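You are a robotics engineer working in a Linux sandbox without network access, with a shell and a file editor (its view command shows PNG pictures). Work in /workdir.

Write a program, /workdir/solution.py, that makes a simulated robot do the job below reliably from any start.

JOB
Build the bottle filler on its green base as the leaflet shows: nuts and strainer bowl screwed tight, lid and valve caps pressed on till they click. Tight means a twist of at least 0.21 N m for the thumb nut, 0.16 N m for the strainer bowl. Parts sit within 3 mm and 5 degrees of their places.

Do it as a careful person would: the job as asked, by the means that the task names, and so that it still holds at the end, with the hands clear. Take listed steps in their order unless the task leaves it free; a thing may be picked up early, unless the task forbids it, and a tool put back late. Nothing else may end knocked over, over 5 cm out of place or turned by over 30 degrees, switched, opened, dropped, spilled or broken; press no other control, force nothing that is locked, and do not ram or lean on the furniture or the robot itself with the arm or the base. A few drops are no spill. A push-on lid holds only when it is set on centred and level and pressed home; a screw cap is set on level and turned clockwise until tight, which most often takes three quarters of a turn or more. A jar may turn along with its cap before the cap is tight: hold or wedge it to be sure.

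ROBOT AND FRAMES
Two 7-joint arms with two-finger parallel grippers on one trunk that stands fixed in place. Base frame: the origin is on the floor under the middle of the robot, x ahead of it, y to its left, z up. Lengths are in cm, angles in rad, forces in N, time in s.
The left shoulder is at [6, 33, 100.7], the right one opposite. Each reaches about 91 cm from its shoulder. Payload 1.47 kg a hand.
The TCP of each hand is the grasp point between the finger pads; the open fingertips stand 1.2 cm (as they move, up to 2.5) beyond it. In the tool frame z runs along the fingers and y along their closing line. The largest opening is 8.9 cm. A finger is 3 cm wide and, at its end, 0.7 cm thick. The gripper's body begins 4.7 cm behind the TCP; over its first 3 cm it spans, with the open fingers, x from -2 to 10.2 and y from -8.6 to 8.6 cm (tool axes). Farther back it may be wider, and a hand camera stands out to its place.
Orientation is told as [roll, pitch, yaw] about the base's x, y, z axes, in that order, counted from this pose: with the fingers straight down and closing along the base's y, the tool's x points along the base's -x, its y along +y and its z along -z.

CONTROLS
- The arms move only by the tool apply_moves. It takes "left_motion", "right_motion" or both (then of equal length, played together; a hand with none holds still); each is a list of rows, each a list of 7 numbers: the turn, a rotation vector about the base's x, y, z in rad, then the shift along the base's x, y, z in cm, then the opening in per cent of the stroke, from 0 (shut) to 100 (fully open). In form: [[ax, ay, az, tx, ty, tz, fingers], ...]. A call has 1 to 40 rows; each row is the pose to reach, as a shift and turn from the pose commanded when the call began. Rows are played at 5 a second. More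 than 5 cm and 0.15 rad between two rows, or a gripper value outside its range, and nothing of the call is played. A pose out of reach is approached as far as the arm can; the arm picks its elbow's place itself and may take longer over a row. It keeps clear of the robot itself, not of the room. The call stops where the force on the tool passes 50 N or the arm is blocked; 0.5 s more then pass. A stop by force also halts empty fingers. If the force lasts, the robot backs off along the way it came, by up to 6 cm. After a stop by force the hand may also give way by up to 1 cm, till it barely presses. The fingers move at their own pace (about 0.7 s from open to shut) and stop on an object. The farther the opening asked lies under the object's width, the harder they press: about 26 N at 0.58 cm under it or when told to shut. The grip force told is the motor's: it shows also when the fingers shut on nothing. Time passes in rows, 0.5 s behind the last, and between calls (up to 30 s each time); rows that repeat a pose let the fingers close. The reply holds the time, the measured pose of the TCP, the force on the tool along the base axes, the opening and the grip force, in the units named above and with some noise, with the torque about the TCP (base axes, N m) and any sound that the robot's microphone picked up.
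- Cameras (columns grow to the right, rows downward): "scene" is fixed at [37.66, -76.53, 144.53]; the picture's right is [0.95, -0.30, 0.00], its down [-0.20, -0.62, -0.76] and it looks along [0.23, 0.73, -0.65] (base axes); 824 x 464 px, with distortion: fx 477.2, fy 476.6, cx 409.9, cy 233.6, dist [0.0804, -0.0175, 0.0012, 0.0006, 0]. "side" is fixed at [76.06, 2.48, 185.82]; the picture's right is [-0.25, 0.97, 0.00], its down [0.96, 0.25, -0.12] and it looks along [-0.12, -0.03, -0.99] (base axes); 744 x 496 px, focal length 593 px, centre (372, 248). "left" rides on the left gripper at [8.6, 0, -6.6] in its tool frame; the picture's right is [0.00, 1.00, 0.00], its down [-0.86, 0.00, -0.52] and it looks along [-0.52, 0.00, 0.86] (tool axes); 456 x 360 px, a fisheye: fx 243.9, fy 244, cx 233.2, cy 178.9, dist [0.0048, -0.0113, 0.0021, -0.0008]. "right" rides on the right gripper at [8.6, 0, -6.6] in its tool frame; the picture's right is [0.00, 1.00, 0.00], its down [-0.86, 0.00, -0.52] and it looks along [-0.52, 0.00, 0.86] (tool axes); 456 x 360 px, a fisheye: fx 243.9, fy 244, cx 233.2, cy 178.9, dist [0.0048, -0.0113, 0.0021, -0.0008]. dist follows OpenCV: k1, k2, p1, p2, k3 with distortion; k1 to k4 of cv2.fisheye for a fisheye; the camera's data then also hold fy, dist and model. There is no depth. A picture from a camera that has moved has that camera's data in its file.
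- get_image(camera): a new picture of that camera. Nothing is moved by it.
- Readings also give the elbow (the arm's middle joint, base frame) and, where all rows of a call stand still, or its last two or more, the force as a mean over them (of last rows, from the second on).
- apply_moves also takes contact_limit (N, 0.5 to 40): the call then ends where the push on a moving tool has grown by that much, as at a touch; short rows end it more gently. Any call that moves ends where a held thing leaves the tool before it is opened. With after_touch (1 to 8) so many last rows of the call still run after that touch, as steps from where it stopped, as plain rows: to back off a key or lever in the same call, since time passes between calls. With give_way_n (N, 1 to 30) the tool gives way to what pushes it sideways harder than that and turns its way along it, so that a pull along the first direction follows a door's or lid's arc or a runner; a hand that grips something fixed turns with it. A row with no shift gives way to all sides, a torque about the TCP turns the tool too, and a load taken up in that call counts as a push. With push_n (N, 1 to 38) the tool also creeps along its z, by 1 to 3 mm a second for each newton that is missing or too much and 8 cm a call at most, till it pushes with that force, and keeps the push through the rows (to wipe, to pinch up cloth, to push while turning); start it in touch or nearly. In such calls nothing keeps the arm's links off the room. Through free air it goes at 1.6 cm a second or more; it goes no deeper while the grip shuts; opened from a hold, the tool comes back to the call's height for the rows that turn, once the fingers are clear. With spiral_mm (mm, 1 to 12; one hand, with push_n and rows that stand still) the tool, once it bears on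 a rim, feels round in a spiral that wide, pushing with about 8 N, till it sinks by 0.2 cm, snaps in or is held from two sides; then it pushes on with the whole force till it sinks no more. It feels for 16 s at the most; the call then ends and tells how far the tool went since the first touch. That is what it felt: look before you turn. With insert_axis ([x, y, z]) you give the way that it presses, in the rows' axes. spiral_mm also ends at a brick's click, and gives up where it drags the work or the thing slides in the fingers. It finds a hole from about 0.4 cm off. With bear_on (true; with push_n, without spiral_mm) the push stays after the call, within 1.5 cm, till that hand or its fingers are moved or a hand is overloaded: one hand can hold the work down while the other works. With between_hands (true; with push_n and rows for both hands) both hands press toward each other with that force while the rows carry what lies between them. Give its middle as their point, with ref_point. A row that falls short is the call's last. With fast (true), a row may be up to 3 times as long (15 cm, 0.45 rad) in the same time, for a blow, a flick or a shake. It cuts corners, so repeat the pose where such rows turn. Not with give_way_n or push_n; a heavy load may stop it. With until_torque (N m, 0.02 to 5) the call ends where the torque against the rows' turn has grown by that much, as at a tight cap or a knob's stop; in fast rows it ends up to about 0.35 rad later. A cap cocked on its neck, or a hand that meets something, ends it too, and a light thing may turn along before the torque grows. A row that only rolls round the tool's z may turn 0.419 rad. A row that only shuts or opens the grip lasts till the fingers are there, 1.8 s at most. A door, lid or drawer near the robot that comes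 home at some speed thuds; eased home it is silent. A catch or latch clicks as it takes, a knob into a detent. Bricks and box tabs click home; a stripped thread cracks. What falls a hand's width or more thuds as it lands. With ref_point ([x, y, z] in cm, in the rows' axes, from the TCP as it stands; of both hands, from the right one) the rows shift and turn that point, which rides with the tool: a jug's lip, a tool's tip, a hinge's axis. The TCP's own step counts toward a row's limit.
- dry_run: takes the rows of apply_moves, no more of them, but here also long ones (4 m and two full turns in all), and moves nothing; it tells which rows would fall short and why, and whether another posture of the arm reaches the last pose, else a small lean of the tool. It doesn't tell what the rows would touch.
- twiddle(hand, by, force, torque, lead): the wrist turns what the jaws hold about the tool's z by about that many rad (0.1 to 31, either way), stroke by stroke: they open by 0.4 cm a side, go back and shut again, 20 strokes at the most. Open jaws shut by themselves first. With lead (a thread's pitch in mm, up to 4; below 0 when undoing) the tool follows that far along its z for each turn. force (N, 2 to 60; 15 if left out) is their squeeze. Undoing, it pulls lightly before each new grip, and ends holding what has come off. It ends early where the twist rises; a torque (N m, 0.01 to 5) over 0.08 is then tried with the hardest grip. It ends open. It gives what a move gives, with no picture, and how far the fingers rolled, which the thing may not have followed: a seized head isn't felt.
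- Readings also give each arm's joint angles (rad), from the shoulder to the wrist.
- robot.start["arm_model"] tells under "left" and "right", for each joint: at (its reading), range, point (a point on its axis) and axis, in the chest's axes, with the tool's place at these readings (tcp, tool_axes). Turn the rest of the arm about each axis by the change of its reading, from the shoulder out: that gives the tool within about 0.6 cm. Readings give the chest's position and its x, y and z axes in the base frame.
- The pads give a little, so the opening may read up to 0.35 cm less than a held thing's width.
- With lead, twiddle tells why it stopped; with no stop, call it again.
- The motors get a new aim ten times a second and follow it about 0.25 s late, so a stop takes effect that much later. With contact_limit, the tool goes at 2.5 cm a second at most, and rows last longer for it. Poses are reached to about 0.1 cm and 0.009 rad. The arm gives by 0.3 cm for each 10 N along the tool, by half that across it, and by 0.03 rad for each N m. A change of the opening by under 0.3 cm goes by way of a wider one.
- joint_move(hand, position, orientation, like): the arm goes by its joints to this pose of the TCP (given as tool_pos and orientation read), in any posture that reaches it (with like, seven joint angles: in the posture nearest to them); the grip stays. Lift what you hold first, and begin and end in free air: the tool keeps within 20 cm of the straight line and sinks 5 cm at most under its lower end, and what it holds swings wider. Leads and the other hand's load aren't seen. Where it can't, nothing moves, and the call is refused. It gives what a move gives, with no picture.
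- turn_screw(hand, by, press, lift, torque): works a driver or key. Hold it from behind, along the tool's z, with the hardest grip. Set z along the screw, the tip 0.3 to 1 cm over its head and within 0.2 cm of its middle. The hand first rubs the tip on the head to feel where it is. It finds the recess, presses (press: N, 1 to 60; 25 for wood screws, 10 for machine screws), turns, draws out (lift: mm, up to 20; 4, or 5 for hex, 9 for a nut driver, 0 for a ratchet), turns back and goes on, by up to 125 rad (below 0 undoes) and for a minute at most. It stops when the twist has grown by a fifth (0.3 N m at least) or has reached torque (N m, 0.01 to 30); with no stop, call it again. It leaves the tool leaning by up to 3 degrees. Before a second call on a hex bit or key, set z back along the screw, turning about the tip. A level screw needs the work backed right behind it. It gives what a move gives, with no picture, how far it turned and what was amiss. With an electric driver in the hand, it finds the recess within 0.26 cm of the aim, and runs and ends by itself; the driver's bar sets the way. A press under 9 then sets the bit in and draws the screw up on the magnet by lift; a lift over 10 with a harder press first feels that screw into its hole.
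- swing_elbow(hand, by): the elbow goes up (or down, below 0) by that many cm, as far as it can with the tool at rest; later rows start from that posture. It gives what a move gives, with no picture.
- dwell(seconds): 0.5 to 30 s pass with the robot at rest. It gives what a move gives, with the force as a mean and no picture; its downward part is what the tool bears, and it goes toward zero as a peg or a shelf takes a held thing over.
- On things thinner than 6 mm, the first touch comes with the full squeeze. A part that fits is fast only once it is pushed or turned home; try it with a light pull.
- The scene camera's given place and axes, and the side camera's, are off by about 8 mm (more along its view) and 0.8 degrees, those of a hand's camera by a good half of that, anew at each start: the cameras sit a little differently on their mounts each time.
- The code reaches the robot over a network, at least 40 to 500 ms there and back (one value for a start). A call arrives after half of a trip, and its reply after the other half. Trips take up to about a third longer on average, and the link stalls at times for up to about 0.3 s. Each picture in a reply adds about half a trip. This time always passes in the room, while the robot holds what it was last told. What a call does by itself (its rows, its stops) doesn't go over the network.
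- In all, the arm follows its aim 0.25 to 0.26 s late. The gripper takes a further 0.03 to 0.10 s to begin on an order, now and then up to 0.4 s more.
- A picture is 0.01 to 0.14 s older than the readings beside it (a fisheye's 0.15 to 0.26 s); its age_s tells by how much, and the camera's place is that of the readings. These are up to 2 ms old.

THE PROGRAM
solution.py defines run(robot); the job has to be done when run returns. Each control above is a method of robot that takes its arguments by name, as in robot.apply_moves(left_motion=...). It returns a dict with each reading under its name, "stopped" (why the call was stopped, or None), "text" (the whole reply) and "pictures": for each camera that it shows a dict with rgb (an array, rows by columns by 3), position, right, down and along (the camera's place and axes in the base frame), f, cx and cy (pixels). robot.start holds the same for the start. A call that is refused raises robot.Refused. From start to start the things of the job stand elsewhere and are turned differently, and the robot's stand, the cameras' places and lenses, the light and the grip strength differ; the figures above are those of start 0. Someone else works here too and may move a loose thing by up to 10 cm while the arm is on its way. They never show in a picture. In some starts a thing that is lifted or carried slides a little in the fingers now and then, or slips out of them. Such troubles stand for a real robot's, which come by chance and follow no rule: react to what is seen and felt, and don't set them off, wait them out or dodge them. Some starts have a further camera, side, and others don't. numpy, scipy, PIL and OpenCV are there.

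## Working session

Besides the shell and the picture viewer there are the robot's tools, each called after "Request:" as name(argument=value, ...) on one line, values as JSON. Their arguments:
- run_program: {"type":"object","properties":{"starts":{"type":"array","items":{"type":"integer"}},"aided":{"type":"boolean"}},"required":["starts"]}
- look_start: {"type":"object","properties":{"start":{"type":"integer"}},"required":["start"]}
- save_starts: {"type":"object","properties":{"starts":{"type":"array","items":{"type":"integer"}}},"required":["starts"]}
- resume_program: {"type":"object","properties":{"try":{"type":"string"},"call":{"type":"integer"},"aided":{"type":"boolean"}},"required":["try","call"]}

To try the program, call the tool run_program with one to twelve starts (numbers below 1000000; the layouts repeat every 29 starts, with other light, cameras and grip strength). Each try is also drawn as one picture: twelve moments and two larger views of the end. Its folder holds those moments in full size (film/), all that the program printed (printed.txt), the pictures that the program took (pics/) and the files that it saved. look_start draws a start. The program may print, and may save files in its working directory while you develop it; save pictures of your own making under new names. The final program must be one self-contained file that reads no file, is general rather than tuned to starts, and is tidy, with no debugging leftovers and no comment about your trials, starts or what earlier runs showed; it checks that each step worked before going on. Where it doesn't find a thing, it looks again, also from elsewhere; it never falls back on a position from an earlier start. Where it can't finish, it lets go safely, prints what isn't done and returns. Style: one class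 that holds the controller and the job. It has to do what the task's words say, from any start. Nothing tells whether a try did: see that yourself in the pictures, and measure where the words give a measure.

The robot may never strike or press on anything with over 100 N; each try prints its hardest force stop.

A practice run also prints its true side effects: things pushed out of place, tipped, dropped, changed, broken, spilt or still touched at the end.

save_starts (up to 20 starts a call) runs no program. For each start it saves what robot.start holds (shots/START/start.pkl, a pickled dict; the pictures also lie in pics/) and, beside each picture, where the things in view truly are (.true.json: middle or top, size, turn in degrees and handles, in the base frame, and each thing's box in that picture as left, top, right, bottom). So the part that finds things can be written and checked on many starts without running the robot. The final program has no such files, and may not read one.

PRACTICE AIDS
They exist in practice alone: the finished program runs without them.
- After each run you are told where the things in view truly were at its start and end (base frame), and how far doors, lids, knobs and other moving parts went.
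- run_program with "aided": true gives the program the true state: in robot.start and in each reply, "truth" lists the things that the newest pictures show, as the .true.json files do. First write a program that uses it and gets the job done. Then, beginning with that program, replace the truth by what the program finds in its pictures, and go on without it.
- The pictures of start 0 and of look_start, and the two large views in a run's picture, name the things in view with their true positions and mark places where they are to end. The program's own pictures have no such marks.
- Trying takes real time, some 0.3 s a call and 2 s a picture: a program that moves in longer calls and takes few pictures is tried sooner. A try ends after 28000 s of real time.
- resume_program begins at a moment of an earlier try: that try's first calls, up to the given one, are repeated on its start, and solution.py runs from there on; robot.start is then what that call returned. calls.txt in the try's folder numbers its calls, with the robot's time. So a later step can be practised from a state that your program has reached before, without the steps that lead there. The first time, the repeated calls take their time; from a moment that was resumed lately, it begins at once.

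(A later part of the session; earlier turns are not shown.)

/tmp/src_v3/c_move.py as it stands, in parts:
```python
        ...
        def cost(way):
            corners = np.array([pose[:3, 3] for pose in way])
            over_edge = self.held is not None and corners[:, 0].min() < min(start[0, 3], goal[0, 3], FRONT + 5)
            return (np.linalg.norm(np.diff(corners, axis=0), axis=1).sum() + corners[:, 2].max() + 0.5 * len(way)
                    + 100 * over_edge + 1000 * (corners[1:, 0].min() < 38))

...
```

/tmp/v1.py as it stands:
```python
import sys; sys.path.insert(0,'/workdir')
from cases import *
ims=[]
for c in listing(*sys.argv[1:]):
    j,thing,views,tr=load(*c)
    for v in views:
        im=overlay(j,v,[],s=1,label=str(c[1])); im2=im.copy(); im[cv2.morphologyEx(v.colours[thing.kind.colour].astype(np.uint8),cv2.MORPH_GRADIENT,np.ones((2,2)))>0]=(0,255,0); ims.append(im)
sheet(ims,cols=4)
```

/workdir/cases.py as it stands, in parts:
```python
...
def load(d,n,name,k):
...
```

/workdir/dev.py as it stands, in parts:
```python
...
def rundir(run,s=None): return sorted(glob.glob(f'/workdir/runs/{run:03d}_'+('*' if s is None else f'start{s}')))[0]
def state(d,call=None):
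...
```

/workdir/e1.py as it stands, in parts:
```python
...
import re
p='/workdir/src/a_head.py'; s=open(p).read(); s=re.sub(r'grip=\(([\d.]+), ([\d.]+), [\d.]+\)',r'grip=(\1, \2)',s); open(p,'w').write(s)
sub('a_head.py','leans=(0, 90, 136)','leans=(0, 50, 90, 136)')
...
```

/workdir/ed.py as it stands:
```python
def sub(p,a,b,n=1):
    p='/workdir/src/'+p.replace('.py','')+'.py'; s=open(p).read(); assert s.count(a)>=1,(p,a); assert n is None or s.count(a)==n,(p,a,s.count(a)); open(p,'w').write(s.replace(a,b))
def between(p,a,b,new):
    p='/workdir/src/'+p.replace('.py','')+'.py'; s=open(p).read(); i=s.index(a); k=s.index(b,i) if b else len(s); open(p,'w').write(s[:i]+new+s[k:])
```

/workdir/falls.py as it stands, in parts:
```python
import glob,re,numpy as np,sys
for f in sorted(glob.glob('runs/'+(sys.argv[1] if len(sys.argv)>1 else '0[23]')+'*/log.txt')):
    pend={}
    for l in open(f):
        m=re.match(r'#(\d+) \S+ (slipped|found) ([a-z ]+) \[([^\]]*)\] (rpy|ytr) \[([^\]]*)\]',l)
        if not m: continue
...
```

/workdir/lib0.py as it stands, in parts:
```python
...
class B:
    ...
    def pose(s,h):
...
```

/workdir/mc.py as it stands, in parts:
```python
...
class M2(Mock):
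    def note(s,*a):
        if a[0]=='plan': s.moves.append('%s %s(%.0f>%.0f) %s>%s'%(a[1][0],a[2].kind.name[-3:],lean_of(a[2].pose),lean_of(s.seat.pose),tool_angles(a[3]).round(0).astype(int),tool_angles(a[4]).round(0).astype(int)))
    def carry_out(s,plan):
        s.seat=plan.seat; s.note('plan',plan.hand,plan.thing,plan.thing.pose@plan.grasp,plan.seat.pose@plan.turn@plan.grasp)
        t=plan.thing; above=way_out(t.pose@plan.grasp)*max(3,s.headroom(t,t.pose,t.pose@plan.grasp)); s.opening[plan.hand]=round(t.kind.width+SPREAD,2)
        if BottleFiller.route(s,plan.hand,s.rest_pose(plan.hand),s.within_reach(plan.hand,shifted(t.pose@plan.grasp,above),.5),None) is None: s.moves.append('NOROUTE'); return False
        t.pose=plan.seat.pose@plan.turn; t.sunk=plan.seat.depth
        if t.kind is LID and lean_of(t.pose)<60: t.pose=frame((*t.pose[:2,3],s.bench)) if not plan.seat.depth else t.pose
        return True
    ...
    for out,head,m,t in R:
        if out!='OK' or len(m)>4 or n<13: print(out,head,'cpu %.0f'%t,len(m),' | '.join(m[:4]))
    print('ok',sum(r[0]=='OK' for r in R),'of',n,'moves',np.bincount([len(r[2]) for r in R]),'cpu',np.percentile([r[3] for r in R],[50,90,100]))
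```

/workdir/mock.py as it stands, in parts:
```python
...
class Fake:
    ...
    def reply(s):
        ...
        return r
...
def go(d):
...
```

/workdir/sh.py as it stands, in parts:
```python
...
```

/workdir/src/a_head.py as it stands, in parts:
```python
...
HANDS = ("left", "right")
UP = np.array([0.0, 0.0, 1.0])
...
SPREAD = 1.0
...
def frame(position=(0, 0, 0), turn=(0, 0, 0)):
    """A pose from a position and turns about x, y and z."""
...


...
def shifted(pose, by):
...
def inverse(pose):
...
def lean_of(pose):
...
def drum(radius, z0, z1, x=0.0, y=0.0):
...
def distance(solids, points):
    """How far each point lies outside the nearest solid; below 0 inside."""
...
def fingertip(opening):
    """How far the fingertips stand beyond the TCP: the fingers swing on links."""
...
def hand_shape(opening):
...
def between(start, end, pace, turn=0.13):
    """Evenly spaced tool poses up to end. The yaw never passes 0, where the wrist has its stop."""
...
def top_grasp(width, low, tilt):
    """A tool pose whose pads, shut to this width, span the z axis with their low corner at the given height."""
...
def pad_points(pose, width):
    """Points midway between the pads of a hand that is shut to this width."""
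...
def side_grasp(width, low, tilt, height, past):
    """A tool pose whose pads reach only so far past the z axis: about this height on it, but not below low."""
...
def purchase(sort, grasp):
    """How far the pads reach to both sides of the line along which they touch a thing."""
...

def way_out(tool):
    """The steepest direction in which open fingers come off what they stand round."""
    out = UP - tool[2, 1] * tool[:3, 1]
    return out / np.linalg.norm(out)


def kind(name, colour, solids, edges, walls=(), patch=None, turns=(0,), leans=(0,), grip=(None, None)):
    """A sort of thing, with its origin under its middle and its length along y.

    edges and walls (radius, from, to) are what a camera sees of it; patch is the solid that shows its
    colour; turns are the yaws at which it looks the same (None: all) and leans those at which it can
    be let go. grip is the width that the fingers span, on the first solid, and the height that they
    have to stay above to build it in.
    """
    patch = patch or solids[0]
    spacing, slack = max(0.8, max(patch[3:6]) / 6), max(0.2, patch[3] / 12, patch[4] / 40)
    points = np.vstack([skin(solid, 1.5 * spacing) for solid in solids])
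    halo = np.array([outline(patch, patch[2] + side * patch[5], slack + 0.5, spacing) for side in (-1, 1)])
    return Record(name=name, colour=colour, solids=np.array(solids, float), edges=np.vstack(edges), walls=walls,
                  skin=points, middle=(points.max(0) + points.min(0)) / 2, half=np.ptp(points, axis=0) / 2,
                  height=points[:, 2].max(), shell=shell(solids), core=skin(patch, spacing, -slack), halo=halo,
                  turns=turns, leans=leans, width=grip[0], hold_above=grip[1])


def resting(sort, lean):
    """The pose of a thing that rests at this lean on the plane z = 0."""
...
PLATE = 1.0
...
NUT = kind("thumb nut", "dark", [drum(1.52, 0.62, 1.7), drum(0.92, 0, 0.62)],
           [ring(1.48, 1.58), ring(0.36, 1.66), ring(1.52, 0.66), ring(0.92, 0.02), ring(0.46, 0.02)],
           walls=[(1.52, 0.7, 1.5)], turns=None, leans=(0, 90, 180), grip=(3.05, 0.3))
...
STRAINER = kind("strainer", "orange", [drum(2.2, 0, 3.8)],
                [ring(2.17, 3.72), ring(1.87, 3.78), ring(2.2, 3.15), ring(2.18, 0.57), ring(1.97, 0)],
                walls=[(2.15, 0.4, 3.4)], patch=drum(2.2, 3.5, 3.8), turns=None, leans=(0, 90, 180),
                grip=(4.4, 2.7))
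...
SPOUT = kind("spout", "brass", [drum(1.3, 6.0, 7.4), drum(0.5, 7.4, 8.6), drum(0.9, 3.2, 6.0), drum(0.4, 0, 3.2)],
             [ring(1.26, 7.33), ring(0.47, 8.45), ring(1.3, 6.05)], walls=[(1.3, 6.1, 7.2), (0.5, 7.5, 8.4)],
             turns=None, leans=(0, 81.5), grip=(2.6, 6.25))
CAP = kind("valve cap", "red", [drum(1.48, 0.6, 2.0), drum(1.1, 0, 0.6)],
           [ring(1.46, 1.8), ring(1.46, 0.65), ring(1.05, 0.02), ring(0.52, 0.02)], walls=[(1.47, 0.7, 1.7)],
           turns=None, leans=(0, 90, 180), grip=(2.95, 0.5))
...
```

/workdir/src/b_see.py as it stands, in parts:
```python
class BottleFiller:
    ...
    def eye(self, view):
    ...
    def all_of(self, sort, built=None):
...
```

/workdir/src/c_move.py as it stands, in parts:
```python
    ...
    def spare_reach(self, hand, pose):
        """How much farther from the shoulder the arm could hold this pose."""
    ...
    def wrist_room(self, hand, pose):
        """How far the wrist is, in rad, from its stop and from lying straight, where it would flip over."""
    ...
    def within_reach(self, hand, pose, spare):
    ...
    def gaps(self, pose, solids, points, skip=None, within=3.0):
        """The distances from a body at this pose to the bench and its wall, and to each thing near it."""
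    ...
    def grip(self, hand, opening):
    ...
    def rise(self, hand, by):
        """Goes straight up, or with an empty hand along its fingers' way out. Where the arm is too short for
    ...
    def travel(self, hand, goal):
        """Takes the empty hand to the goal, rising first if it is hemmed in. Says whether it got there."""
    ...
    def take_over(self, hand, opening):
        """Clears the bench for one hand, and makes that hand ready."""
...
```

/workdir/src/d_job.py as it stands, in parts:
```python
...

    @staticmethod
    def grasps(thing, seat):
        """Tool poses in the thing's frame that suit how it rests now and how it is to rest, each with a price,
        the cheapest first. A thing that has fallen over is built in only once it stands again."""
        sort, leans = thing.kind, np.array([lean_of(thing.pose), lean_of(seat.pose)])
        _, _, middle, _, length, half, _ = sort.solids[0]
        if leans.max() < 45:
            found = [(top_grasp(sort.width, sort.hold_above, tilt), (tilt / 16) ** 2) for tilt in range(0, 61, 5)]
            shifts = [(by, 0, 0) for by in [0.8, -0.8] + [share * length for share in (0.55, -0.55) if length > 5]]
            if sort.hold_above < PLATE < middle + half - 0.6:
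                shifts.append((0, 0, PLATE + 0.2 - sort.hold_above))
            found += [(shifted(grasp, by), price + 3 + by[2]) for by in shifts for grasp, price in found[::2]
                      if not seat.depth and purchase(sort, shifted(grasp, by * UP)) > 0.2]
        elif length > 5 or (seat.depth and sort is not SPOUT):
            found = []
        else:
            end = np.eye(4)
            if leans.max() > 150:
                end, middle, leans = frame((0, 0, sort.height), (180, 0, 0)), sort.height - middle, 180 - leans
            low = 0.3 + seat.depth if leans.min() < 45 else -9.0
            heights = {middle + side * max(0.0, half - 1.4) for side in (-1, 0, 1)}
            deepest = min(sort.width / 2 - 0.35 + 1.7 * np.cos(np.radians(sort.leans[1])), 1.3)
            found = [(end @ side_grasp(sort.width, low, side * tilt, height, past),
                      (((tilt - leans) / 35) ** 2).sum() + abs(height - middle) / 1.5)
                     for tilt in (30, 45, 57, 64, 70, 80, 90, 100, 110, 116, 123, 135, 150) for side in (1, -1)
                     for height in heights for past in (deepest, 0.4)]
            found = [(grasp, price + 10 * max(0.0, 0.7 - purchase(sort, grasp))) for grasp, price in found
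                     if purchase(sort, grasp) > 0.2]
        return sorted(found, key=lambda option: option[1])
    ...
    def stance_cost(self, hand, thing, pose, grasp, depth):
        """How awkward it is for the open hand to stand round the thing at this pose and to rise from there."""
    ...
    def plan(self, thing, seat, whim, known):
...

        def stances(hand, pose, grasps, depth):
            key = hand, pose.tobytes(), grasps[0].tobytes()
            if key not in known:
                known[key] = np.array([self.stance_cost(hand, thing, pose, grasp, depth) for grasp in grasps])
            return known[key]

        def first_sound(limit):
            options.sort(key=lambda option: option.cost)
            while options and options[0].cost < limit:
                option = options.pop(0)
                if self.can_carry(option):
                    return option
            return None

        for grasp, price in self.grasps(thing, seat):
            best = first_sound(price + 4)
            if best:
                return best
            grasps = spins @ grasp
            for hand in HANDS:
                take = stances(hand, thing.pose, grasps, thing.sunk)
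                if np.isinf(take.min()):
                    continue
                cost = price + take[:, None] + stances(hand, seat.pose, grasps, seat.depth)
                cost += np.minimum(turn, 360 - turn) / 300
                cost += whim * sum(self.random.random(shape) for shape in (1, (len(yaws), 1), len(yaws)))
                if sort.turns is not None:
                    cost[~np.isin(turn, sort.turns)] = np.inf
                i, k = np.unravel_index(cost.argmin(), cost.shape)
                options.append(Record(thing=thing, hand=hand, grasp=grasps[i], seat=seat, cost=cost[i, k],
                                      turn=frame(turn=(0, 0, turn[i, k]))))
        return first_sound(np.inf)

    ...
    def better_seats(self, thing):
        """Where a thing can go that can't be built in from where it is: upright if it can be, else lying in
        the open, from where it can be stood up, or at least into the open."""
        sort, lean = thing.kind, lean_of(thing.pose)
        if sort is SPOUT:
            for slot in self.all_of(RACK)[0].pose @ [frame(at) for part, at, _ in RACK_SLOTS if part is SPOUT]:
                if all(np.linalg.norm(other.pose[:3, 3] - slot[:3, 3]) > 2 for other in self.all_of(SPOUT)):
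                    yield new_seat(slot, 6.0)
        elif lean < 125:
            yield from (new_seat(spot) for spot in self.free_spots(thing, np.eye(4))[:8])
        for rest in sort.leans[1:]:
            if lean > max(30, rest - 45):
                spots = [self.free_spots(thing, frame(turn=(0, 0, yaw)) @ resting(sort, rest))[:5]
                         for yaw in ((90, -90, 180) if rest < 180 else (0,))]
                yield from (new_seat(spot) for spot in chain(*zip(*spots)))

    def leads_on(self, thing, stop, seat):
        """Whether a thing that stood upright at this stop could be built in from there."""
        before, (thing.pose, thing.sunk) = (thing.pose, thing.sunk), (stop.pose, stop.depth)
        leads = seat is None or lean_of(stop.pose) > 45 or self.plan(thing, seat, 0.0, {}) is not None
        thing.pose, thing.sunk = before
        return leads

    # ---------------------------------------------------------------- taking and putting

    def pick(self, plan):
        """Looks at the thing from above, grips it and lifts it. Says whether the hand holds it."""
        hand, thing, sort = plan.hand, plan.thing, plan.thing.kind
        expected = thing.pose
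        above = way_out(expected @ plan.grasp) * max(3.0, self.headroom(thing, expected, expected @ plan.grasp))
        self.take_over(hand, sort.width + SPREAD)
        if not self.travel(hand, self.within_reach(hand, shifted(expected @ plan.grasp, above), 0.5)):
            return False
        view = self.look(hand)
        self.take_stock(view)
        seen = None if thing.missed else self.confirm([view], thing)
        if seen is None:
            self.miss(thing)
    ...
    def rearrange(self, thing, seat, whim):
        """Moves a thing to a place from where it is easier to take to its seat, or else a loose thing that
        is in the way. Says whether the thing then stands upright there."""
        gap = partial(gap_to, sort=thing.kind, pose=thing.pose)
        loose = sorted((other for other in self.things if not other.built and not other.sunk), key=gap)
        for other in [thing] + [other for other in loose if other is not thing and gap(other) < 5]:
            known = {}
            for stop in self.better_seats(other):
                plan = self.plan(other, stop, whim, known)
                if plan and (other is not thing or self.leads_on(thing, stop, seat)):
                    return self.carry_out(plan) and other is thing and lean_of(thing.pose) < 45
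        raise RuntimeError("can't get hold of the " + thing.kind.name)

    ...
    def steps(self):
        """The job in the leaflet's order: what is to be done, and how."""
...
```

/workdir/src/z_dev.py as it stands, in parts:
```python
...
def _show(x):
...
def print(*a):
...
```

```bash
cd /workdir; export OMP_NUM_THREADS=1 OPENBLAS_NUM_THREADS=1; python3 /tmp/v1.py 037_start87 ' 680 '; cat > /tmp/t.py <<'EOF'
import sys; sys.path.insert(0,'/workdir')
from mc import *
for s in (85,93):
    j=state(rundir(37,s)); j.__class__=M2; j.moves=[]; j.held=None; j.robot=Fake(j); j.reading=j.robot.reply()
    print(j.shoulder)
    t=max(j.all_of(NUT),key=lambda t:t.pose[0,3]); print(dev._show(t), [np.linalg.norm(t.pose[:3,3]-j.shoulder[h]) for h in HANDS])
    for h in HANDS:
        d=t.pose[:3,3]-j.shoulder[h]; yaw=180+np.degrees(np.arctan2(d[1],d[0]))
        for tilt in (20,30,40,50,60):
            T=frame((*t.pose[:2,3],j.bench),(0,0,yaw))@top_grasp(3.05,.3,tilt)
            print(h,round(yaw),tilt,'spare %.1f room %.2f'%(j.spare_reach(h,T),j.wrist_room(h,T)),j.gaps(T,*hand_shape(4.05)).round(1))
EOF
python3 /tmp/t.py; grep -h "missed" runs/03[147]*/log.txt runs/02[478]*/log.txt | cut -c1-120
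```

```text
{'left': array([  5.99,  32.99, 100.7 ]), 'right': array([  5.99, -33.01, 100.7 ])}
thumb nut [92.06 -2.95 73.99] rpy [0. 0. 0.] [np.float64(97.0183186611455), np.float64(94.99658483725058)]
left 157 20 spare -12.5 room 0.82 [ 0.4 -0.2  0.5]
left 157 30 spare -9.1 room 0.68 [ 0.3 -1.2  0.5]
left 157 40 spare -6.3 room 0.50 [ 0.3 -1.3  0.5]
left 157 50 spare -4.5 room 0.28 [ 0.3 -0.8  4.1  0.5]
left 157 60 spare -3.9 room 0.04 [ 0.3  5.8 -1.2  3.7  0.4  0.5]
right 199 20 spare -10.4 room 0.82 [ 0.4 -0.1  0.5]
right 199 30 spare -7.0 room 0.68 [ 0.3 -0.   0.5]
right 199 40 spare -4.3 room 0.49 [0.3 0.1 0.5]
right 199 50 spare -2.5 room 0.27 [0.3 0.5 3.9 0.5]
right 199 60 spare -1.8 room 0.03 [0.3 5.8 0.9 0.2 3.4 0.5]
{'left': array([  6.01,  33.  , 100.7 ]), 'right': array([  6.01, -33.  , 100.7 ])}
thumb nut [85.17 13.82 75.73] ytr [71.5  0.   0. ] [np.float64(85.19325739209019), np.float64(95.29717477126648)]
left 166 20 spare -0.7 room 0.82 [ 0.4 -0.1  0.5]
left 166 30 spare 2.6 room 0.45 [0.3 0.1 0.5]
left 166 40 spare 5.4 room 0.12 [0.3 3.6 0.5 0.5]
left 166 50 spare 7.0 room -0.19 [0.3 1.5 0.9 0.5]
left 166 60 spare 7.5 room -0.44 [ 0.3 -0.6  1.3  0.5]
right 211 20 spare -11.2 room 0.82 [ 0.4 -0.2  0.5]
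right 211 30 spare -7.8 room 0.68 [ 0.3 -0.   0.5]
right 211 40 spare -5.0 room 0.49 [0.3 4.9 0.4 4.7 0.5]
right 211 50 spare -3.3 room 0.27 [0.3 2.9 0.8 3.6 3.  1.2 0.5]
right 211 60 spare -2.6 room 0.03 [ 0.3  1.1  1.1  1.2  1.2  2.  -2.1  0.5]
#197 330s missed thumb nut [84.74 -2.7  74.02] rpy [0. 0. 0.] {T[-5.04  6.3  -0.07] y4 t0} 0.00
#399 1073s missed strainer bowl [ 59.07 -24.11  74.05] rpy [0. 0. 0.] 0.02
#201 380s missed thumb nut [82.26 -0.88 74.01] rpy [0. 0. 0.] {T[-3.36 -7.22 -0.06] y38 t0} 0.00
#267 398s missed thumb nut [82.63 -1.59 73.99] rpy [0. 0. 0.] {T[ 9.47 -1.31 -0.04] y20 t0} 0.00
#320 521s missed thumb nut [62.51 32.52 74.04] rpy [0. 0. 0.] {T[-3.51 -6.02 -0.09] y-31 t0} 0.00
#550 1214s missed thumb nut [49.78  2.29 75.53] rpy [-178.7   90.     0. ] 0.00
#624 1329s missed thumb nut [49.66  2.31 75.53] rpy [-179.6   90.     0. ] 0.00
#698 1450s missed thumb nut [49.92  2.05 75.53] rpy [-163.3   90.     0. ] 0.00
#775 1576s missed thumb nut [49.72  2.34 75.53] rpy [179.6  90.    0. ] 0.00
#852 1698s missed thumb nut [49.93  2.39 75.53] rpy [168.8  90.    0. ] 0.00
#198 351s missed thumb nut [79.92 10.59 74.02] rpy [0. 0. 0.] {T[-2.92 -6.49 -0.07] y0 t0} 0.00
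#213 380s missed thumb nut [47.76 16.14 75.54] rpy [83.2 90.   0. ] 0.00
    self.find_missed()
  File "solution.py", line 980, in find_missed
#89 170s missed bottle nest [66.35 29.12 73.93] rpy [  0.    0.  -10.9] {T[-8.85 -1.02  0.07] y-16 t0} 0.00
#213 408s missed thumb nut [82.24 -0.89 73.98] rpy [0. 0. 0.] {T[-5.14 -7.71 -0.03] y29 t0} 0.00
#449 1160s missed strainer [ 54.38 -31.78  74.  ] rpy [0. 0. 0.] {T[3.02 6.28 0.  ] y-5 t0} 0.00
    self.find_missed()
  File "solution.py", line 1198, in find_missed
#346 717s missed thumb nut [65.43 25.   74.04] rpy [0. 0. 0.] {T[-5.13 -1.5  -0.09] y63 t0} 0.00
    self.find_missed()
  File "solution.py", line 1198, in find_missed
```

View /workdir/v/a.png

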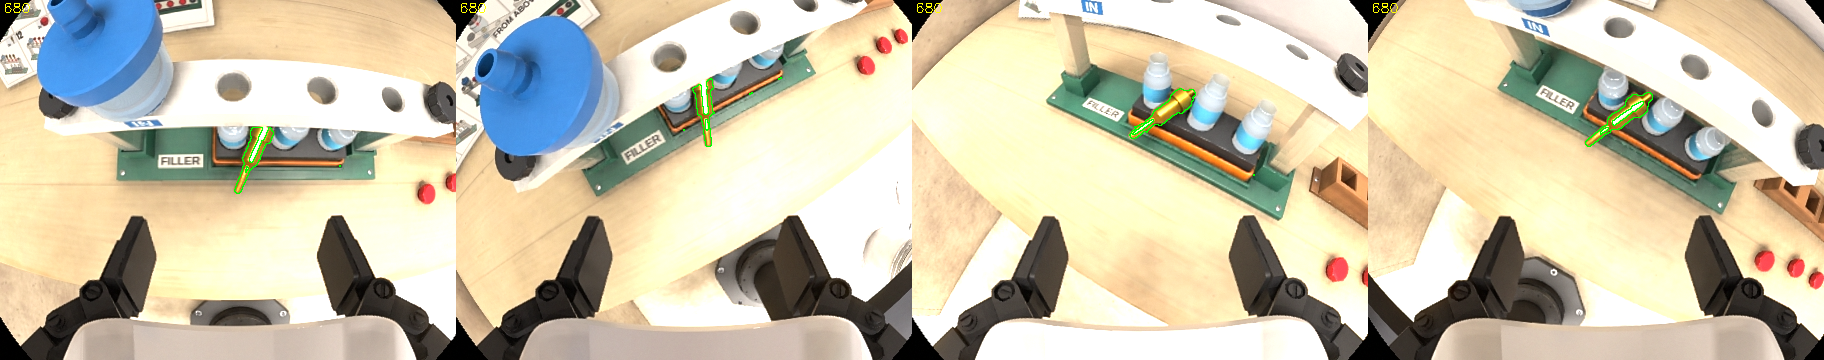

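```bash
cd /workdir; export OMP_NUM_THREADS=1 OPENBLAS_NUM_THREADS=1; grep -n "\.width\|purchase\|stance_cost\|\.grasp\b" src/[a-d]*.py | cut -c1-170; python3 sh.py "037_start86" 'slipped|found|plan (left|right) spout|gripped.*spout|down spout|felt spout|placed spout' 0 870 | sed 's/{T[^}]*}//' | cut -c1-190 | tail -24
```

```text
src/a_head.py:246:def purchase(sort, grasp):
src/a_head.py:248:    x, _, z = pad_points(grasp, sort.width).T
src/a_head.py:288:    return Record(kind=sort, pose=pose, sunk=sunk, missed=None, built=sort.width is None, trace=None)
src/b_see.py:224:        if thing.kind.width and 10 < lean_of(thing.pose) < 170:
src/b_see.py:324:            yaws = np.arange(-33, 34, 3) if sort.width is None else np.arange(-90, 90, 3)
src/c_move.py:63:        gap = self.gaps(pose, *hand_shape(thing.kind.width), thing).min()
src/c_move.py:75:            if "left the tool" in reply["text"] or reply[hand + "_grip_width"] < self.held.width - 0.5:
src/c_move.py:87:        self.grip(held.hand, held.width + SPREAD)
src/d_job.py:11:            found = [(top_grasp(sort.width, sort.hold_above, tilt), (tilt / 16) ** 2) for tilt in range(0, 61, 5)]
src/d_job.py:16:                      if not seat.depth and purchase(sort, shifted(grasp, by * UP)) > 0.2]
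src/d_job.py:25:            deepest = min(sort.width / 2 - 0.35 + 1.7 * np.cos(np.radians(sort.leans[1])), 1.3)
src/d_job.py:26:            found = [(end @ side_grasp(sort.width, low, side * tilt, height, past),
src/d_job.py:30:            found = [(grasp, price + 10 * max(0.0, 0.7 - purchase(sort, grasp))) for grasp, price in found
src/d_job.py:31:                     if purchase(sort, grasp) > 0.2]
src/d_job.py:37:        tips = place(tool, hand_shape(thing.kind.width + SPREAD)[1])[:, 2].min()
src/d_job.py:40:    def stance_cost(self, hand, thing, pose, grasp, depth):
src/d_job.py:58:            gaps = self.gaps(shifted(tool, rise * share), *hand_shape(thing.kind.width + SPREAD))
src/d_job.py:66:        start = shifted(plan.thing.pose, UP * (plan.thing.sunk + 1.5)) @ plan.grasp
src/d_job.py:67:        goal = shifted(plan.seat.pose @ plan.turn, UP * (plan.seat.depth + 0.8)) @ plan.grasp
src/d_job.py:68:        load = Record(thing=plan.thing, grip=inverse(plan.grasp))
src/d_job.py:81:                known[key] = np.array([self.stance_cost(hand, thing, pose, grasp, depth) for grasp in grasps])
src/d_job.py:156:        above = way_out(expected @ plan.grasp) * max(3.0, self.headroom(thing, expected, expected @ plan.grasp))
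src/d_job.py:157:        self.take_over(hand, sort.width + SPREAD)
src/d_job.py:158:        if not self.travel(hand, self.within_reach(hand, shifted(expected @ plan.grasp, above), 0.5)):
src/d_job.py:170:        pose = thing.pose @ plan.grasp
src/d_job.py:177:            self.grip(hand, sort.width + SPREAD)
src/d_job.py:187:        self.grip(hand, thing.kind.width - 0.9)
src/d_job.py:189:        _, turn, _, x, _, z = step_to(np.eye(4), inverse(self.tool(view)) @ pose @ plan.grasp)
src/d_job.py:190:        self.held = Record(thing=thing, hand=hand, grip=nudge([x, 0, z, 0, turn, 0]) @ inverse(plan.grasp),
src/d_job.py:194:        if abs(width - thing.kind.width + 0.1) > 0.35 or (seen.agree < 0.52 and seen.count > 30):
src/d_job.py:204:        axes = tool @ frame((0, 0, fingertip(thing.kind.width) - 0.7))
src/d_job.py:305:            self.grip(hand, thing.kind.width + SPREAD)
src/d_job.py:333:                if self.stance_cost(plan.hand, thing, seat.pose, grasp, seat.depth) < np.inf:
src/d_job.py:344:        self.note("plan", plan.hand, thing, thing.pose @ plan.grasp, seat.pose @ plan.turn @ plan.grasp, plan.cost)
src/d_job.py:397:        start = frame(thing.pose[:3, 3], (0, 0, 180)) @ top_grasp(sort.width, sort.hold_above, 0)
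src/d_job.py:400:        self.take_over(hand, sort.width + SPREAD)
src/d_job.py:411:            self.grip(hand, sort.width + SPREAD)
src/d_job.py:428:            over = frame(plan.seat.pose[:3, 3], (0, 0, yaw)) @ top_grasp(0.4 * sort.width, top + 1.0, tilt)
src/d_job.py:429:            self.grip(hand, sort.width + SPREAD)
src/d_job.py:431:                self.grip(hand, 0.4 * sort.width)
src/d_job.py:496:            if thing.kind.width:
src/d_job.py:508:            self.grip(hand, thing.kind.width + SPREAD)
The spout slipped out of the fingers.
#579 1347s slipped spout [61.14 -22.76 84.11] [0.1 0.2 0.4]
#613 1418s found spout [59.54 -37.52 74.41] [-0. 81.5 73.4] 
#613 1418s plan right spout [59.54 -37.52 74.41] [-0. 81.5 73.4]  [61.26 -31.74 77.79] ytr [253.4 -11.5 0.] [59.5 -38.09 77.79] ytr [270. -11.5 0.] 13.49
#621 1433s gripped 2.61 23.40 spout [59.74 -37.46 74.41] [-0. 81.5 74.6]  [[59.83 -37.59 74.32] [-0.8 81.4 73.8] a0.75 n 64]
#628 1444s down spout [59.59 -44.17 74.41] [-0. 81.5 90.3]  [0. 0. 0.33 0.09 -0.04 0.] [0.8, -0.2, 0.0]
#633 1449s placed spout [59.55 -44.15 74.41] [0. 81.5 90.]  [[59.27 -44.15 74.41] [0. 81.5 90.5] a0.77 n 83] [[59.32 -44.19 74.34] [-1.6 81.3 89.3] a0.83 n 83] [59.5 -44.13 74.41] [0. 81.5 9
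#633 1449s plan right spout [59.27 -44.15 74.41] [0. 81.5 90.5]  [59.18 -35.25 77.1] ytr [90.5 51.5 0.] [72.39 -36.28 84.2] ytr [300. -30. 0.] 16.12
#642 1467s gripped 2.55 28.10 spout [59.51 -44.33 74.41] [0. 81.5 92.6]  [[59.41 -44.28 74.48] [0.4 79.9 93.1] a0.89 n 57]
#654 1495s down spout [73.07 -37.37 74.97] [0. 0.1 -60.1]  [0.07 0.04 -0.08 0.01 0.07 -0.02] [0.4, -0.6, 0.4]
#659 1500s placed spout [73.06 -37.4 74.99] y-0.  [[73.03 -37.34 74.99] y-0. a0.67 n 83] [[73.17 -37.52 74.94] [-1.1 -0.7 -0.] a0.73 n 71] [73.06 -37.44 74.99] y-0.
#659 1500s plan right spout [73.03 -37.34 74.99] y-0.  [72.94 -37.59 84.03] ytr [250. 15. 0.] [69.42 -2.79 93.58] ytr [240.1 15. 0.] 9.44
#667 1512s gripped 2.58 22.90 spout [73.16 -37.38 74.99] y-0.  [[73.12 -37.41 75.05] [-0.5 0.3 0.] a0.85 n 60]
#679 1537s down spout [69.63 -2.48 84.57] [0. -0.1 -10.1]  [-0.01 -0.12 -0.13 0.08 0.09 0.03] [-0.7, 1.3, 0.5]
#684 1541s placed spout [69.59 -2.52 84.54] y0.1  [[69.61 -2.52 84.54] y0.1 a0.76 n 85] [[69.61 -2.59 84.45] [-0.3 -0.2 0.1] a0.82 n 76] [69.55 -2.57 84.54] y0.1
#684 1541s plan right spout [73.06 -42.24 74.99] y-0.  [72.91 -42.32 83.95] ytr [210. 10. 0.] [69.49 -8.23 93.5] ytr [250.1 10. 0.] 9.37
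#692 1553s gripped 2.55 22.10 spout [73.08 -42.31 74.99] y-0.  [[73.33 -42.16 74.98] [1.5 -2.5 -0.1] a0.89 n 57]
The spout slipped out of the fingers.
#693 1556s slipped spout [73.07 -42.3 81.42] [0.1 0.1 -0.1] 
#710 1583s found spout [73.03 -42.29 74.99] y-0. 
#710 1583s plan right spout [73.03 -42.29 74.99] y-0.  [72.95 -42.43 83.95] ytr [240. 10. 0.] [69.49 -8.23 93.5] ytr [250.1 10. 0.] 9.48
#718 1593s gripped 2.60 23.00 spout [73.11 -42.24 74.99] y-0.  [[72.98 -42.25 75.13] [-1. 0.7 -0.1] a0.78 n 59]
#730 1619s down spout [69.58 -7.98 84.64] [-0. -0.3 10.2]  [0.01 -0.3 0.1 0.03 0.09 0.1] [1.6, 2.4, 0.8]
#735 1623s placed spout [69.6 -7.92 84.54] y0.1  [[69.61 -7.99 84.54] y0.1 a0.78 n 85] [[69.68 -8.04 84.53] [-0.3 -0.6 0.1] a0.79 n 85] [69.55 -8.07 84.54] y0.1
```

```bash
cd /workdir; export OMP_NUM_THREADS=1 OPENBLAS_NUM_THREADS=1; cat > /tmp/e3.py <<'EOF'
import sys,re; sys.path.insert(0,'/workdir')
from ed import *
between('a_head','def purchase(','def way_out(','''def purchase(solid, grasp):
    """How far the pads reach to both sides of the line along which they touch a solid."""
    x, _, z = pad_points(grasp, 2 * solid[3]).T
    x = x[np.abs(z - solid[2]) < solid[5]]
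    return min(x.max(initial=0.0), -x.min(initial=0.0))


def grasps_from_above(solid, low, is_final):
    """Priced grasps on a standing solid. If it is only moved about, it may be taken off its middle or higher up."""
    _, _, middle, radius, length, half, is_round = solid
    found = [(top_grasp(2 * radius, low, tilt), (tilt / 16) ** 2) for tilt in range(0, 61, 5)]
    shifts = [(by, 0, 0) for by in [0.8, -0.8] + [share * length for share in (0.55, -0.55) if length > 5]]
    if low < PLATE < middle + half - 0.6:
        shifts.append((0, 0, PLATE + 0.2 - low))
    return found + [(shifted(grasp, by), price + 3 + by[2]) for by in shifts for grasp, price in found[::2]
                    if not is_final and purchase(solid, shifted(grasp, by if is_round else by * UP)) > 0.2]


def grasps_from_aside(solid, low, leans, deepest):
    """Priced grasps on a solid that is taken and let go at these leans."""
    _, _, middle, radius, _, half, _ = solid
    found = [(side_grasp(2 * radius, low, side * tilt, middle + off, past),
              (((tilt - leans) / 35) ** 2).sum() + abs(off) / 1.5)
             for tilt in (30, 45, 57, 64, 70, 80, 90, 100, 110, 116, 123, 135, 150) for side in (1, -1)
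             for off in {side * max(0.0, half - 1.4) for side in (-1, 0, 1)} for past in (deepest, 0.4)]
    found = [(grasp, price, purchase(solid, grasp)) for grasp, price in found]
    return [(grasp, price + 10 * max(0.0, 0.7 - hold)) for grasp, price, hold in found if hold > 0.2]


def grasps_by_the_ends(sort):
    """Priced grasps along the axis of a short drum."""
    grasp = top_grasp(sort.height, max(-0.5, sort.width / 2 - 2.3), 0)
    return [(frame(sort.middle, (side, 0, 0)) @ shifted(grasp, (by, 0, 0)), 8 + 3 * abs(by))
            for side in (90, -90) for by in (0, 0.8, -0.8)]


''')
sub('a_head','leans=(0,), grip=(None, None)):','leans=(0,), hold_above=None):')
sub('a_head','''    be let go. grip is the width that the fingers span, on the first solid, and the height that they
    have to stay above to build it in.''','''    be let go. A part is built in with the fingers on its first solid, not lower than hold_above.''')
sub('a_head','turns=turns, leans=leans, width=grip[0], hold_above=grip[1])','turns=turns, leans=leans, width=hold_above and 2 * solids[0][3], hold_above=hold_above)')
p='/workdir/src/a_head.py'; s=open(p).read(); s=re.sub(r'grip=\([\d.]+, ([\d.]+)\)',r'hold_above=\1',s); open(p,'w').write(s)
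between('d_job','    @staticmethod\n    def grasps(','    @staticmethod\n    def headroom','''    @staticmethod
    def grasps(thing, seat):
        """Tool poses in the thing's frame that suit how it rests now and how it is to rest, each with its width
        and a price, the cheapest first. A thing that has fallen over is built in only once it stands again.
        Just to get it into the open, it may also be taken by a thinner part or by its ends."""
        sort, leans, found = thing.kind, np.array([lean_of(thing.pose), lean_of(seat.pose)]), []
        end, solids, any_hold = np.eye(4), sort.solids.copy(), not seat.depth and np.ptp(leans) < 40
        if leans.max() > 150:
            end, solids[:, 2], leans = frame((0, 0, sort.height), (180, 0, 0)), sort.height - solids[:, 2], 180 - leans
        for index, solid in enumerate(solids):
            _, y, middle, radius, length, half, _ = solid
            if index and not (any_hold and y == 0 and half > 0.65):
                continue
            if leans.max() < 45:
                low = middle + max(0.3 - half, half - 2.2) if index or end[2, 2] < 0 else sort.hold_above
                options = grasps_from_above(solid, low, seat.depth > 0)
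            elif length > 5 or (seat.depth and sort is not SPOUT):
                return []
            else:
                deepest = min(sort.width / 2 - 0.35 + 1.7 * np.cos(np.radians(sort.leans[1])), 1.3)
                options = grasps_from_aside(solid, 0.3 + seat.depth if leans.min() < 45 else -9.0, leans, deepest)
            found += [(end @ grasp, 2 * radius, price + 8 * bool(index)) for grasp, price in options
                      if not index or distance(solids, pad_points(grasp, 2 * radius) + (0, radius, 0)).min() > -0.02]
        if any_hold and leans.min() > 45 and sort in (NUT, CAP, STRAINER):
            found += [(grasp, sort.height, price) for grasp, price in grasps_by_the_ends(sort)]
        return sorted(found, key=lambda option: option[2])

''')
sub('d_job','def stance_cost(self, hand, thing, pose, grasp, depth):','def stance_cost(self, hand, thing, pose, depth, grasp, width):')
sub('d_job','*hand_shape(thing.kind.width + SPREAD))\n            cost','*hand_shape(width + SPREAD))\n            cost')
sub('d_job','load = Record(thing=plan.thing, grip=inverse(plan.grasp))','load = Record(thing=plan.thing, grip=inverse(plan.grasp), width=plan.width)')
sub('c_move','*hand_shape(thing.kind.width), thing)','*hand_shape(round(load.width, 1)), thing)')
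sub('d_job','''        def stances(hand, pose, grasps, depth):
            key = hand, pose.tobytes(), grasps[0].tobytes()
            if key not in known:
                known[key] = np.array([self.stance_cost(hand, thing, pose, grasp, depth) for grasp in grasps])''','''        def stances(hand, pose, depth, grasps, width):
            key = hand, pose.tobytes(), grasps[0].tobytes()
            if key not in known:
                known[key] = np.array([self.stance_cost(hand, thing, pose, depth, grasp, width) for grasp in grasps])''')
sub('d_job','for grasp, price in self.grasps(thing, seat):','for grasp, width, price in self.grasps(thing, seat):')
sub('d_job','stances(hand, thing.pose, grasps, thing.sunk)','stances(hand, thing.pose, thing.sunk, grasps, width)')
sub('d_job','stances(hand, seat.pose, grasps, seat.depth)','stances(hand, seat.pose, seat.depth, grasps, width)')
sub('d_job','grasp=grasps[i], seat=seat, cost=cost[i, k],','grasp=grasps[i], width=width, seat=seat, cost=cost[i, k],')
between('d_job','    def leads_on(','    # ---------------------------------------------------------------- taking','''    def next_move(self, thing, seat, whim, flattest=180):
        """A plan that takes the thing to a stop from where it can get on to its seat, or None."""
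        before, known = (thing.pose, thing.sunk), {}
        for stop in self.better_seats(thing):
            lean = lean_of(stop.pose)
            plan = lean <= flattest and self.plan(thing, stop, whim, known)
            if plan:
                thing.pose, thing.sunk = stop.pose, stop.depth
                if lean > 45:
                    leads_on = self.next_move(thing, seat, 0.0, lean - 20)
                else:
                    leads_on = seat is None or self.plan(thing, seat, 0.0, {})
                thing.pose, thing.sunk = before
                if leads_on:
                    return plan
        return None

''')
sub('d_job','''            known = {}
            for stop in self.better_seats(other):
                plan = self.plan(other, stop, whim, known)
                if plan and (other is not thing or self.leads_on(thing, stop, seat)):
                    return self.carry_out(plan) and other is thing and lean_of(thing.pose) < 45
''','''            plan = self.next_move(other, seat if other is thing else None, whim)
            if plan:
                return self.carry_out(plan) and other is thing and lean_of(thing.pose) < 45
''')
sub('d_job','resting(sort, rest))[:5]','resting(sort, rest))[:8]')
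sub('d_job','''        hand, thing, sort = plan.hand, plan.thing, plan.thing.kind
        expected = thing.pose
''','''        hand, thing, expected = plan.hand, plan.thing, plan.thing.pose
''')
sub('d_job','''        self.take_over(hand, sort.width + SPREAD)
        if not self.travel(hand, self.within_reach(hand, shifted(expected''','''        self.take_over(hand, plan.width + SPREAD)
        if not self.travel(hand, self.within_reach(hand, shifted(expected''')
sub('d_job','''            self.grip(hand, sort.width + SPREAD)
            self.rise(hand, above[2])''','''            self.grip(hand, plan.width + SPREAD)
            self.rise(hand, above[2])''')
sub('d_job','self.grip(hand, thing.kind.width - 0.9)','self.grip(hand, plan.width - 0.9)')
sub('d_job','abs(width - thing.kind.width + 0.1)','abs(width - plan.width + 0.1)')
sub('d_job','fingertip(thing.kind.width) - 0.7','fingertip(self.held.width) - 0.7')
sub('d_job','self.stance_cost(plan.hand, thing, seat.pose, grasp, seat.depth)','self.stance_cost(plan.hand, thing, seat.pose, seat.depth, grasp, plan.width)')
EOF
python3 /tmp/e3.py; cat > rp.py <<'EOF'
"""rp.py RUN START [call]: the planner from a saved state"""
from mc import *
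j=state(rundir(int(sys.argv[1]),int(sys.argv[2])),int(sys.argv[3]) if len(sys.argv)>3 else None); j.__class__=M2; j.moves=[]; j.held=None; j.robot=Fake(j); j.reading=j.robot.reply()
name,step=list(j.steps())[j.done]; t0=time.process_time()
if name=='spout':
    for t in j.all_of(SPOUT):
        if t.sunk>5: t.built=True
try: step()
except RuntimeError as e: print(repr(e))
print(name,j.moves,'cpu %.0f'%(time.process_time()-t0))
EOF
sed -i "s/s.moves.append('%s %s(%.0f>%.0f) %s>%s'%(a\[1\]\[0\],a\[2\].kind.name\[-3:\],/s.moves.append('%s %s w%.1f (%.0f>%.0f) %s>%s'%(a[1][0],a[2].kind.name[-3:],s.w,/; s/s.seat=plan.seat;/s.seat=plan.seat; s.w=plan.width;/; s/round(t.kind.width+SPREAD,2)/round(plan.width+SPREAD,2)/" mc.py
for s in 84 87 93 85; do python3 rp.py 37 $s; done
```

```text
spout ['l out w2.6 (82>82) [270  -2   0]>[90 -1  0]', 'r out w2.6 (82>0) [270  52   0]>[280 -30   0]', 'r out w2.6 (0>0) [250  25   0]>[260  25   0]'] cpu 6
  SPARE -4.8747798086805005
  SPARE -8.21028290249889
  SPARE -8.21028290249889Traceback (most recent call last):
  File "/workdir/rp.py", line 8, in <module>
    try: step()
         ~~~~^^
  File "<string>", line 1799, in add
  File "<string>", line 1718, in install
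  File "<string>", line 1344, in find_missed
  File "<string>", line 1994, in _lf
  File "<string>", line 1329, in look_for
  File "<string>", line 1301, in look_near
  File "<string>", line 1999, in _lr
  File "<string>", line 1212, in look_round
  File "<string>", line 1202, in look_at
  File "<string>", line 1202, in <genexpr>
AttributeError: 'types.SimpleNamespace' object has no attribute 'told'
Traceback (most recent call last):
  File "/workdir/rp.py", line 8, in <module>
    try: step()
         ~~~~^^
  File "<string>", line 2001, in _fn
  File "<string>", line 1806, in fetch_nuts
  File "<string>", line 1344, in find_missed
  File "<string>", line 1994, in _lf
  File "<string>", line 1329, in look_for
  File "<string>", line 1301, in look_near
  File "<string>", line 1999, in _lr
  File "<string>", line 1212, in look_round
  File "<string>", line 1202, in look_at
  File "<string>", line 1202, in <genexpr>
AttributeError: 'types.SimpleNamespace' object has no attribute 'told'
Traceback (most recent call last):
  File "/workdir/rp.py", line 8, in <module>
    try: step()
         ~~~~^^
  File "<string>", line 2001, in _fn
  File "<string>", line 1806, in fetch_nuts
  File "<string>", line 1344, in find_missed
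  File "<string>", line 1994, in _lf
  File "<string>", line 1329, in look_for
  File "<string>", line 1301, in look_near
  File "<string>", line 1999, in _lr
  File "<string>", line 1212, in look_round
  File "<string>", line 1202, in look_at
  File "<string>", line 1202, in <genexpr>
AttributeError: 'types.SimpleNamespace' object has no attribute 'told'
```

```bash
cd /workdir; export OMP_NUM_THREADS=1 OPENBLAS_NUM_THREADS=1; sed -i 's/^name,step=/for t in j.things: t.missed=None\nname,step=/' rp.py; for s in 87 93 85; do python3 rp.py 37 $s; done;  time python3 mc.py 100 120 2>&1 | cut -c1-200
```

```text
spout ['r out w0.8 (76>82) [158  47   0]>[270  42   0]', 'r out w2.6 (82>0) [270 -11   0]>[130  70   0]', 'r out w2.6 (0>0) [250  25   0]>[260  25   0]'] cpu 5
fetching the nuts ['l nut w3.0 (0>0) [190  10   0]>[190  10   0]', 'l nut w3.0 (180>180) [182  30   0]>[110  30   0]', 'l nut w3.0 (180>90) [70 70  0]>[ 90 -20   0]', 'l nut w3.0 (90>0) [90 60  0]>[200 -30   0]'] cpu 3
RuntimeError("can't get hold of the thumb nut")
fetching the nuts ['l nut w3.0 (0>0) [190  10   0]>[190  10   0]'] cpu 1
FAIL RuntimeError("can't get hold of the column") 111 column step 7 [ 87.2 -26.8  75.2] lean 90 head 69 gap 9.0 cpu 1 0 
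FAIL RuntimeError("can't get hold of the thumb nut") 121 thumb nut step 10 [75.8 14.  74.8] lean 0 head 0 gap 0.3 cpu 1 0 
FAIL RuntimeError("can't get hold of the column") 125 column step 8 [ 80.5 -17.8  75.3] lean 90 head -56 gap 0.8 cpu 1 0 
FAIL RuntimeError("can't get hold of the column") 127 column step 7 [ 83.1 -16.2  75.3] lean 90 head -74 gap 9.0 cpu 0 0 
FAIL RuntimeError("can't get hold of the column") 133 column step 8 [ 81.  -10.3  75.3] lean 90 head -93 gap 9.0 cpu 1 0 
FAIL RuntimeError("can't get hold of the column") 139 column step 7 [ 80.6 -14.7  75.3] lean 90 head 100 gap 9.0 cpu 1 0 
FAIL RuntimeError("can't get hold of the thumb nut") 144 thumb nut step 11 [76.   8.1 74.8] lean 0 head 0 gap 0.6 cpu 1 0 
FAIL RuntimeError("can't get hold of the column") 150 column step 7 [85.9 -2.1 75.3] lean 90 head -96 gap 9.0 cpu 1 0 
FAIL RuntimeError("can't get hold of the spout") 151 spout step 16 [ 76.8 -41.2  75.1] lean 82 head 99 gap 0.0 cpu 2 0 
FAIL RuntimeError("can't get hold of the spout") 167 spout step 15 [ 75.3 -17.   75.1] lean 82 head 92 gap 0.1 cpu 3 0 
FAIL RuntimeError("can't get hold of the spout") 173 spout step 15 [76.  -5.7 75.1] lean 82 head -103 gap 0.2 cpu 2 0 
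FAIL RuntimeError("can't get hold of the lid") 177 lid step 14 [ 77.7 -35.4  76.9] lean 90 head -125 gap 0.6 cpu 1 0 
FAIL RuntimeError("can't get hold of the valve cap") 183 valve cap step 20 [ 75.5 -12.4  75.5] lean 90 head -91 gap 0.1 cpu 1 0 
FAIL RuntimeError("can't get hold of the thumb nut") 190 thumb nut step 10 [76.4 -1.2 75.5] lean 90 head -33 gap 1.3 cpu 1 0 
FAIL RuntimeError("can't get hold of the spout") 192 spout step 16 [ 82.4 -11.8  75.1] lean 82 head 113 gap 9.0 cpu 2 0 
FAIL RuntimeError("can't get hold of the valve cap") 194 valve cap step 20 [69.2 18.8 76.5] lean 90 head -131 gap 0.0 cpu 1 0 
FAIL RuntimeError("can't get hold of the thumb nut") 195 thumb nut step 6 [78.2 -0.1 75.6] lean 90 head 178 gap 0.1 cpu 1 1 l nut w3.0 (0>0) [160  30   0]>[120  30   0]
ok 103 of 120 moves [16 32 31 39  2] cpu [1.56 3.54 6.77]
real	1m50.701s
user	3m38.279s
sys	0m0.151s
```

```bash
cd /workdir; export OMP_NUM_THREADS=1 OPENBLAS_NUM_THREADS=1; python3 falls.py '0[23]' | grep -v LOST | python3 -c "
import sys,re,numpy as np
R=[]
for l in sys.stdin:
    m=re.match(r'([a-z ]+) (\S+) \((\S+) (\S+)\) h(\S+) d\((\S+) (\S+)\) l(\S+)',l); R.append((m.group(1),*map(float,m.groups()[2:])))
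for k in sorted({r[0] for r in R}):
    print(k,' '.join('%d:%d'%(r[3],np.hypot(r[4],r[5])) for r in sorted(R,key=lambda r:r[3]) if r[0]==k))
"; python3 - <<'EOF'
import glob,re,numpy as np,pickle
# seconds between grip and slip, and hold durations
for f in sorted(glob.glob('/workdir/runs/03[147]*/log.txt')):
    out=[];g=None;n=0
    for l in open(f):
        m=re.match(r'#(\d+) (\d+)s (gripped|slipped|placed)',l)
        if m:
            if m.group(3)=='gripped': g=int(m.group(2)); n+=1
            if m.group(3)=='slipped': out.append(l.split()[3][:5])
    print(f[14:25],n,len(out),end=' | ')
EOF
```

```text
bottle 1:1 3:1 3:0 3:0 5:8 5:15 5:4 5:11 5:12 6:7 7:15 7:0 7:15 7:11 7:8 7:2 7:24 7:6 8:2 8:10 8:5 8:5
bottle nest 1:1 4:1 5:4 7:4 8:2 11:3 14:2
column 3:0 5:0 5:0 8:4 8:2 11:26
drip pan 2:1 4:0 6:11 7:1 7:6 7:7 8:8 11:1
lid 5:13 8:13 23:0
manifold 7:2 19:6 19:3 19:2 19:5 21:4
spout 2:0 7:0 7:0 7:0 7:0 9:0 10:15 10:9 13:8 15:4 17:8 17:3 17:1 17:0 19:2 19:4
strainer 7:4 14:13
strainer bowl 7:3 10:7 14:13 16:0 21:3
thumb nut 1:1 1:0 1:1 1:0 3:1 3:8 3:2 4:11 4:7 4:2 4:1 5:13 7:20 9:21 16:16 17:8 18:5 19:9 19:2 19:20 20:9 21:47 21:8 21:25
valve cap 7:10 7:4 11:6 11:7 11:12 11:5 13:0 14:22 18:4 21:9 21:7 21:45 21:8 22:10 22:2 22:13 22:9 22:17 22:20
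031_start55 21 0 | 031_start56 26 2 | 031_start57 25 2 | 031_start58 23 2 | 031_start59 21 0 | 031_start60 21 0 | 034_start67 23 2 | 034_start68 21 0 | 034_start69 21 0 | 034_start70 21 0 | 034_start71 21 0 | 034_start72 22 1 | 034_start73 25 1 | 034_start74 27 3 | 034_start75 21 0 | 034_start76 22 1 | 034_start77 21 0 | 034_start78 21 0 | 037_start84 29 3 | 037_start85 8 2 | 037_start86 27 3 | 037_start87 20 4 | 037_start88 24 2 | 037_start89 22 0 | 037_start90 24 3 | 037_start91 24 2 | 037_start92 22 1 | 037_start93 8 2 | 037_start94 27 2 | 037_start95 22 0 | 
```

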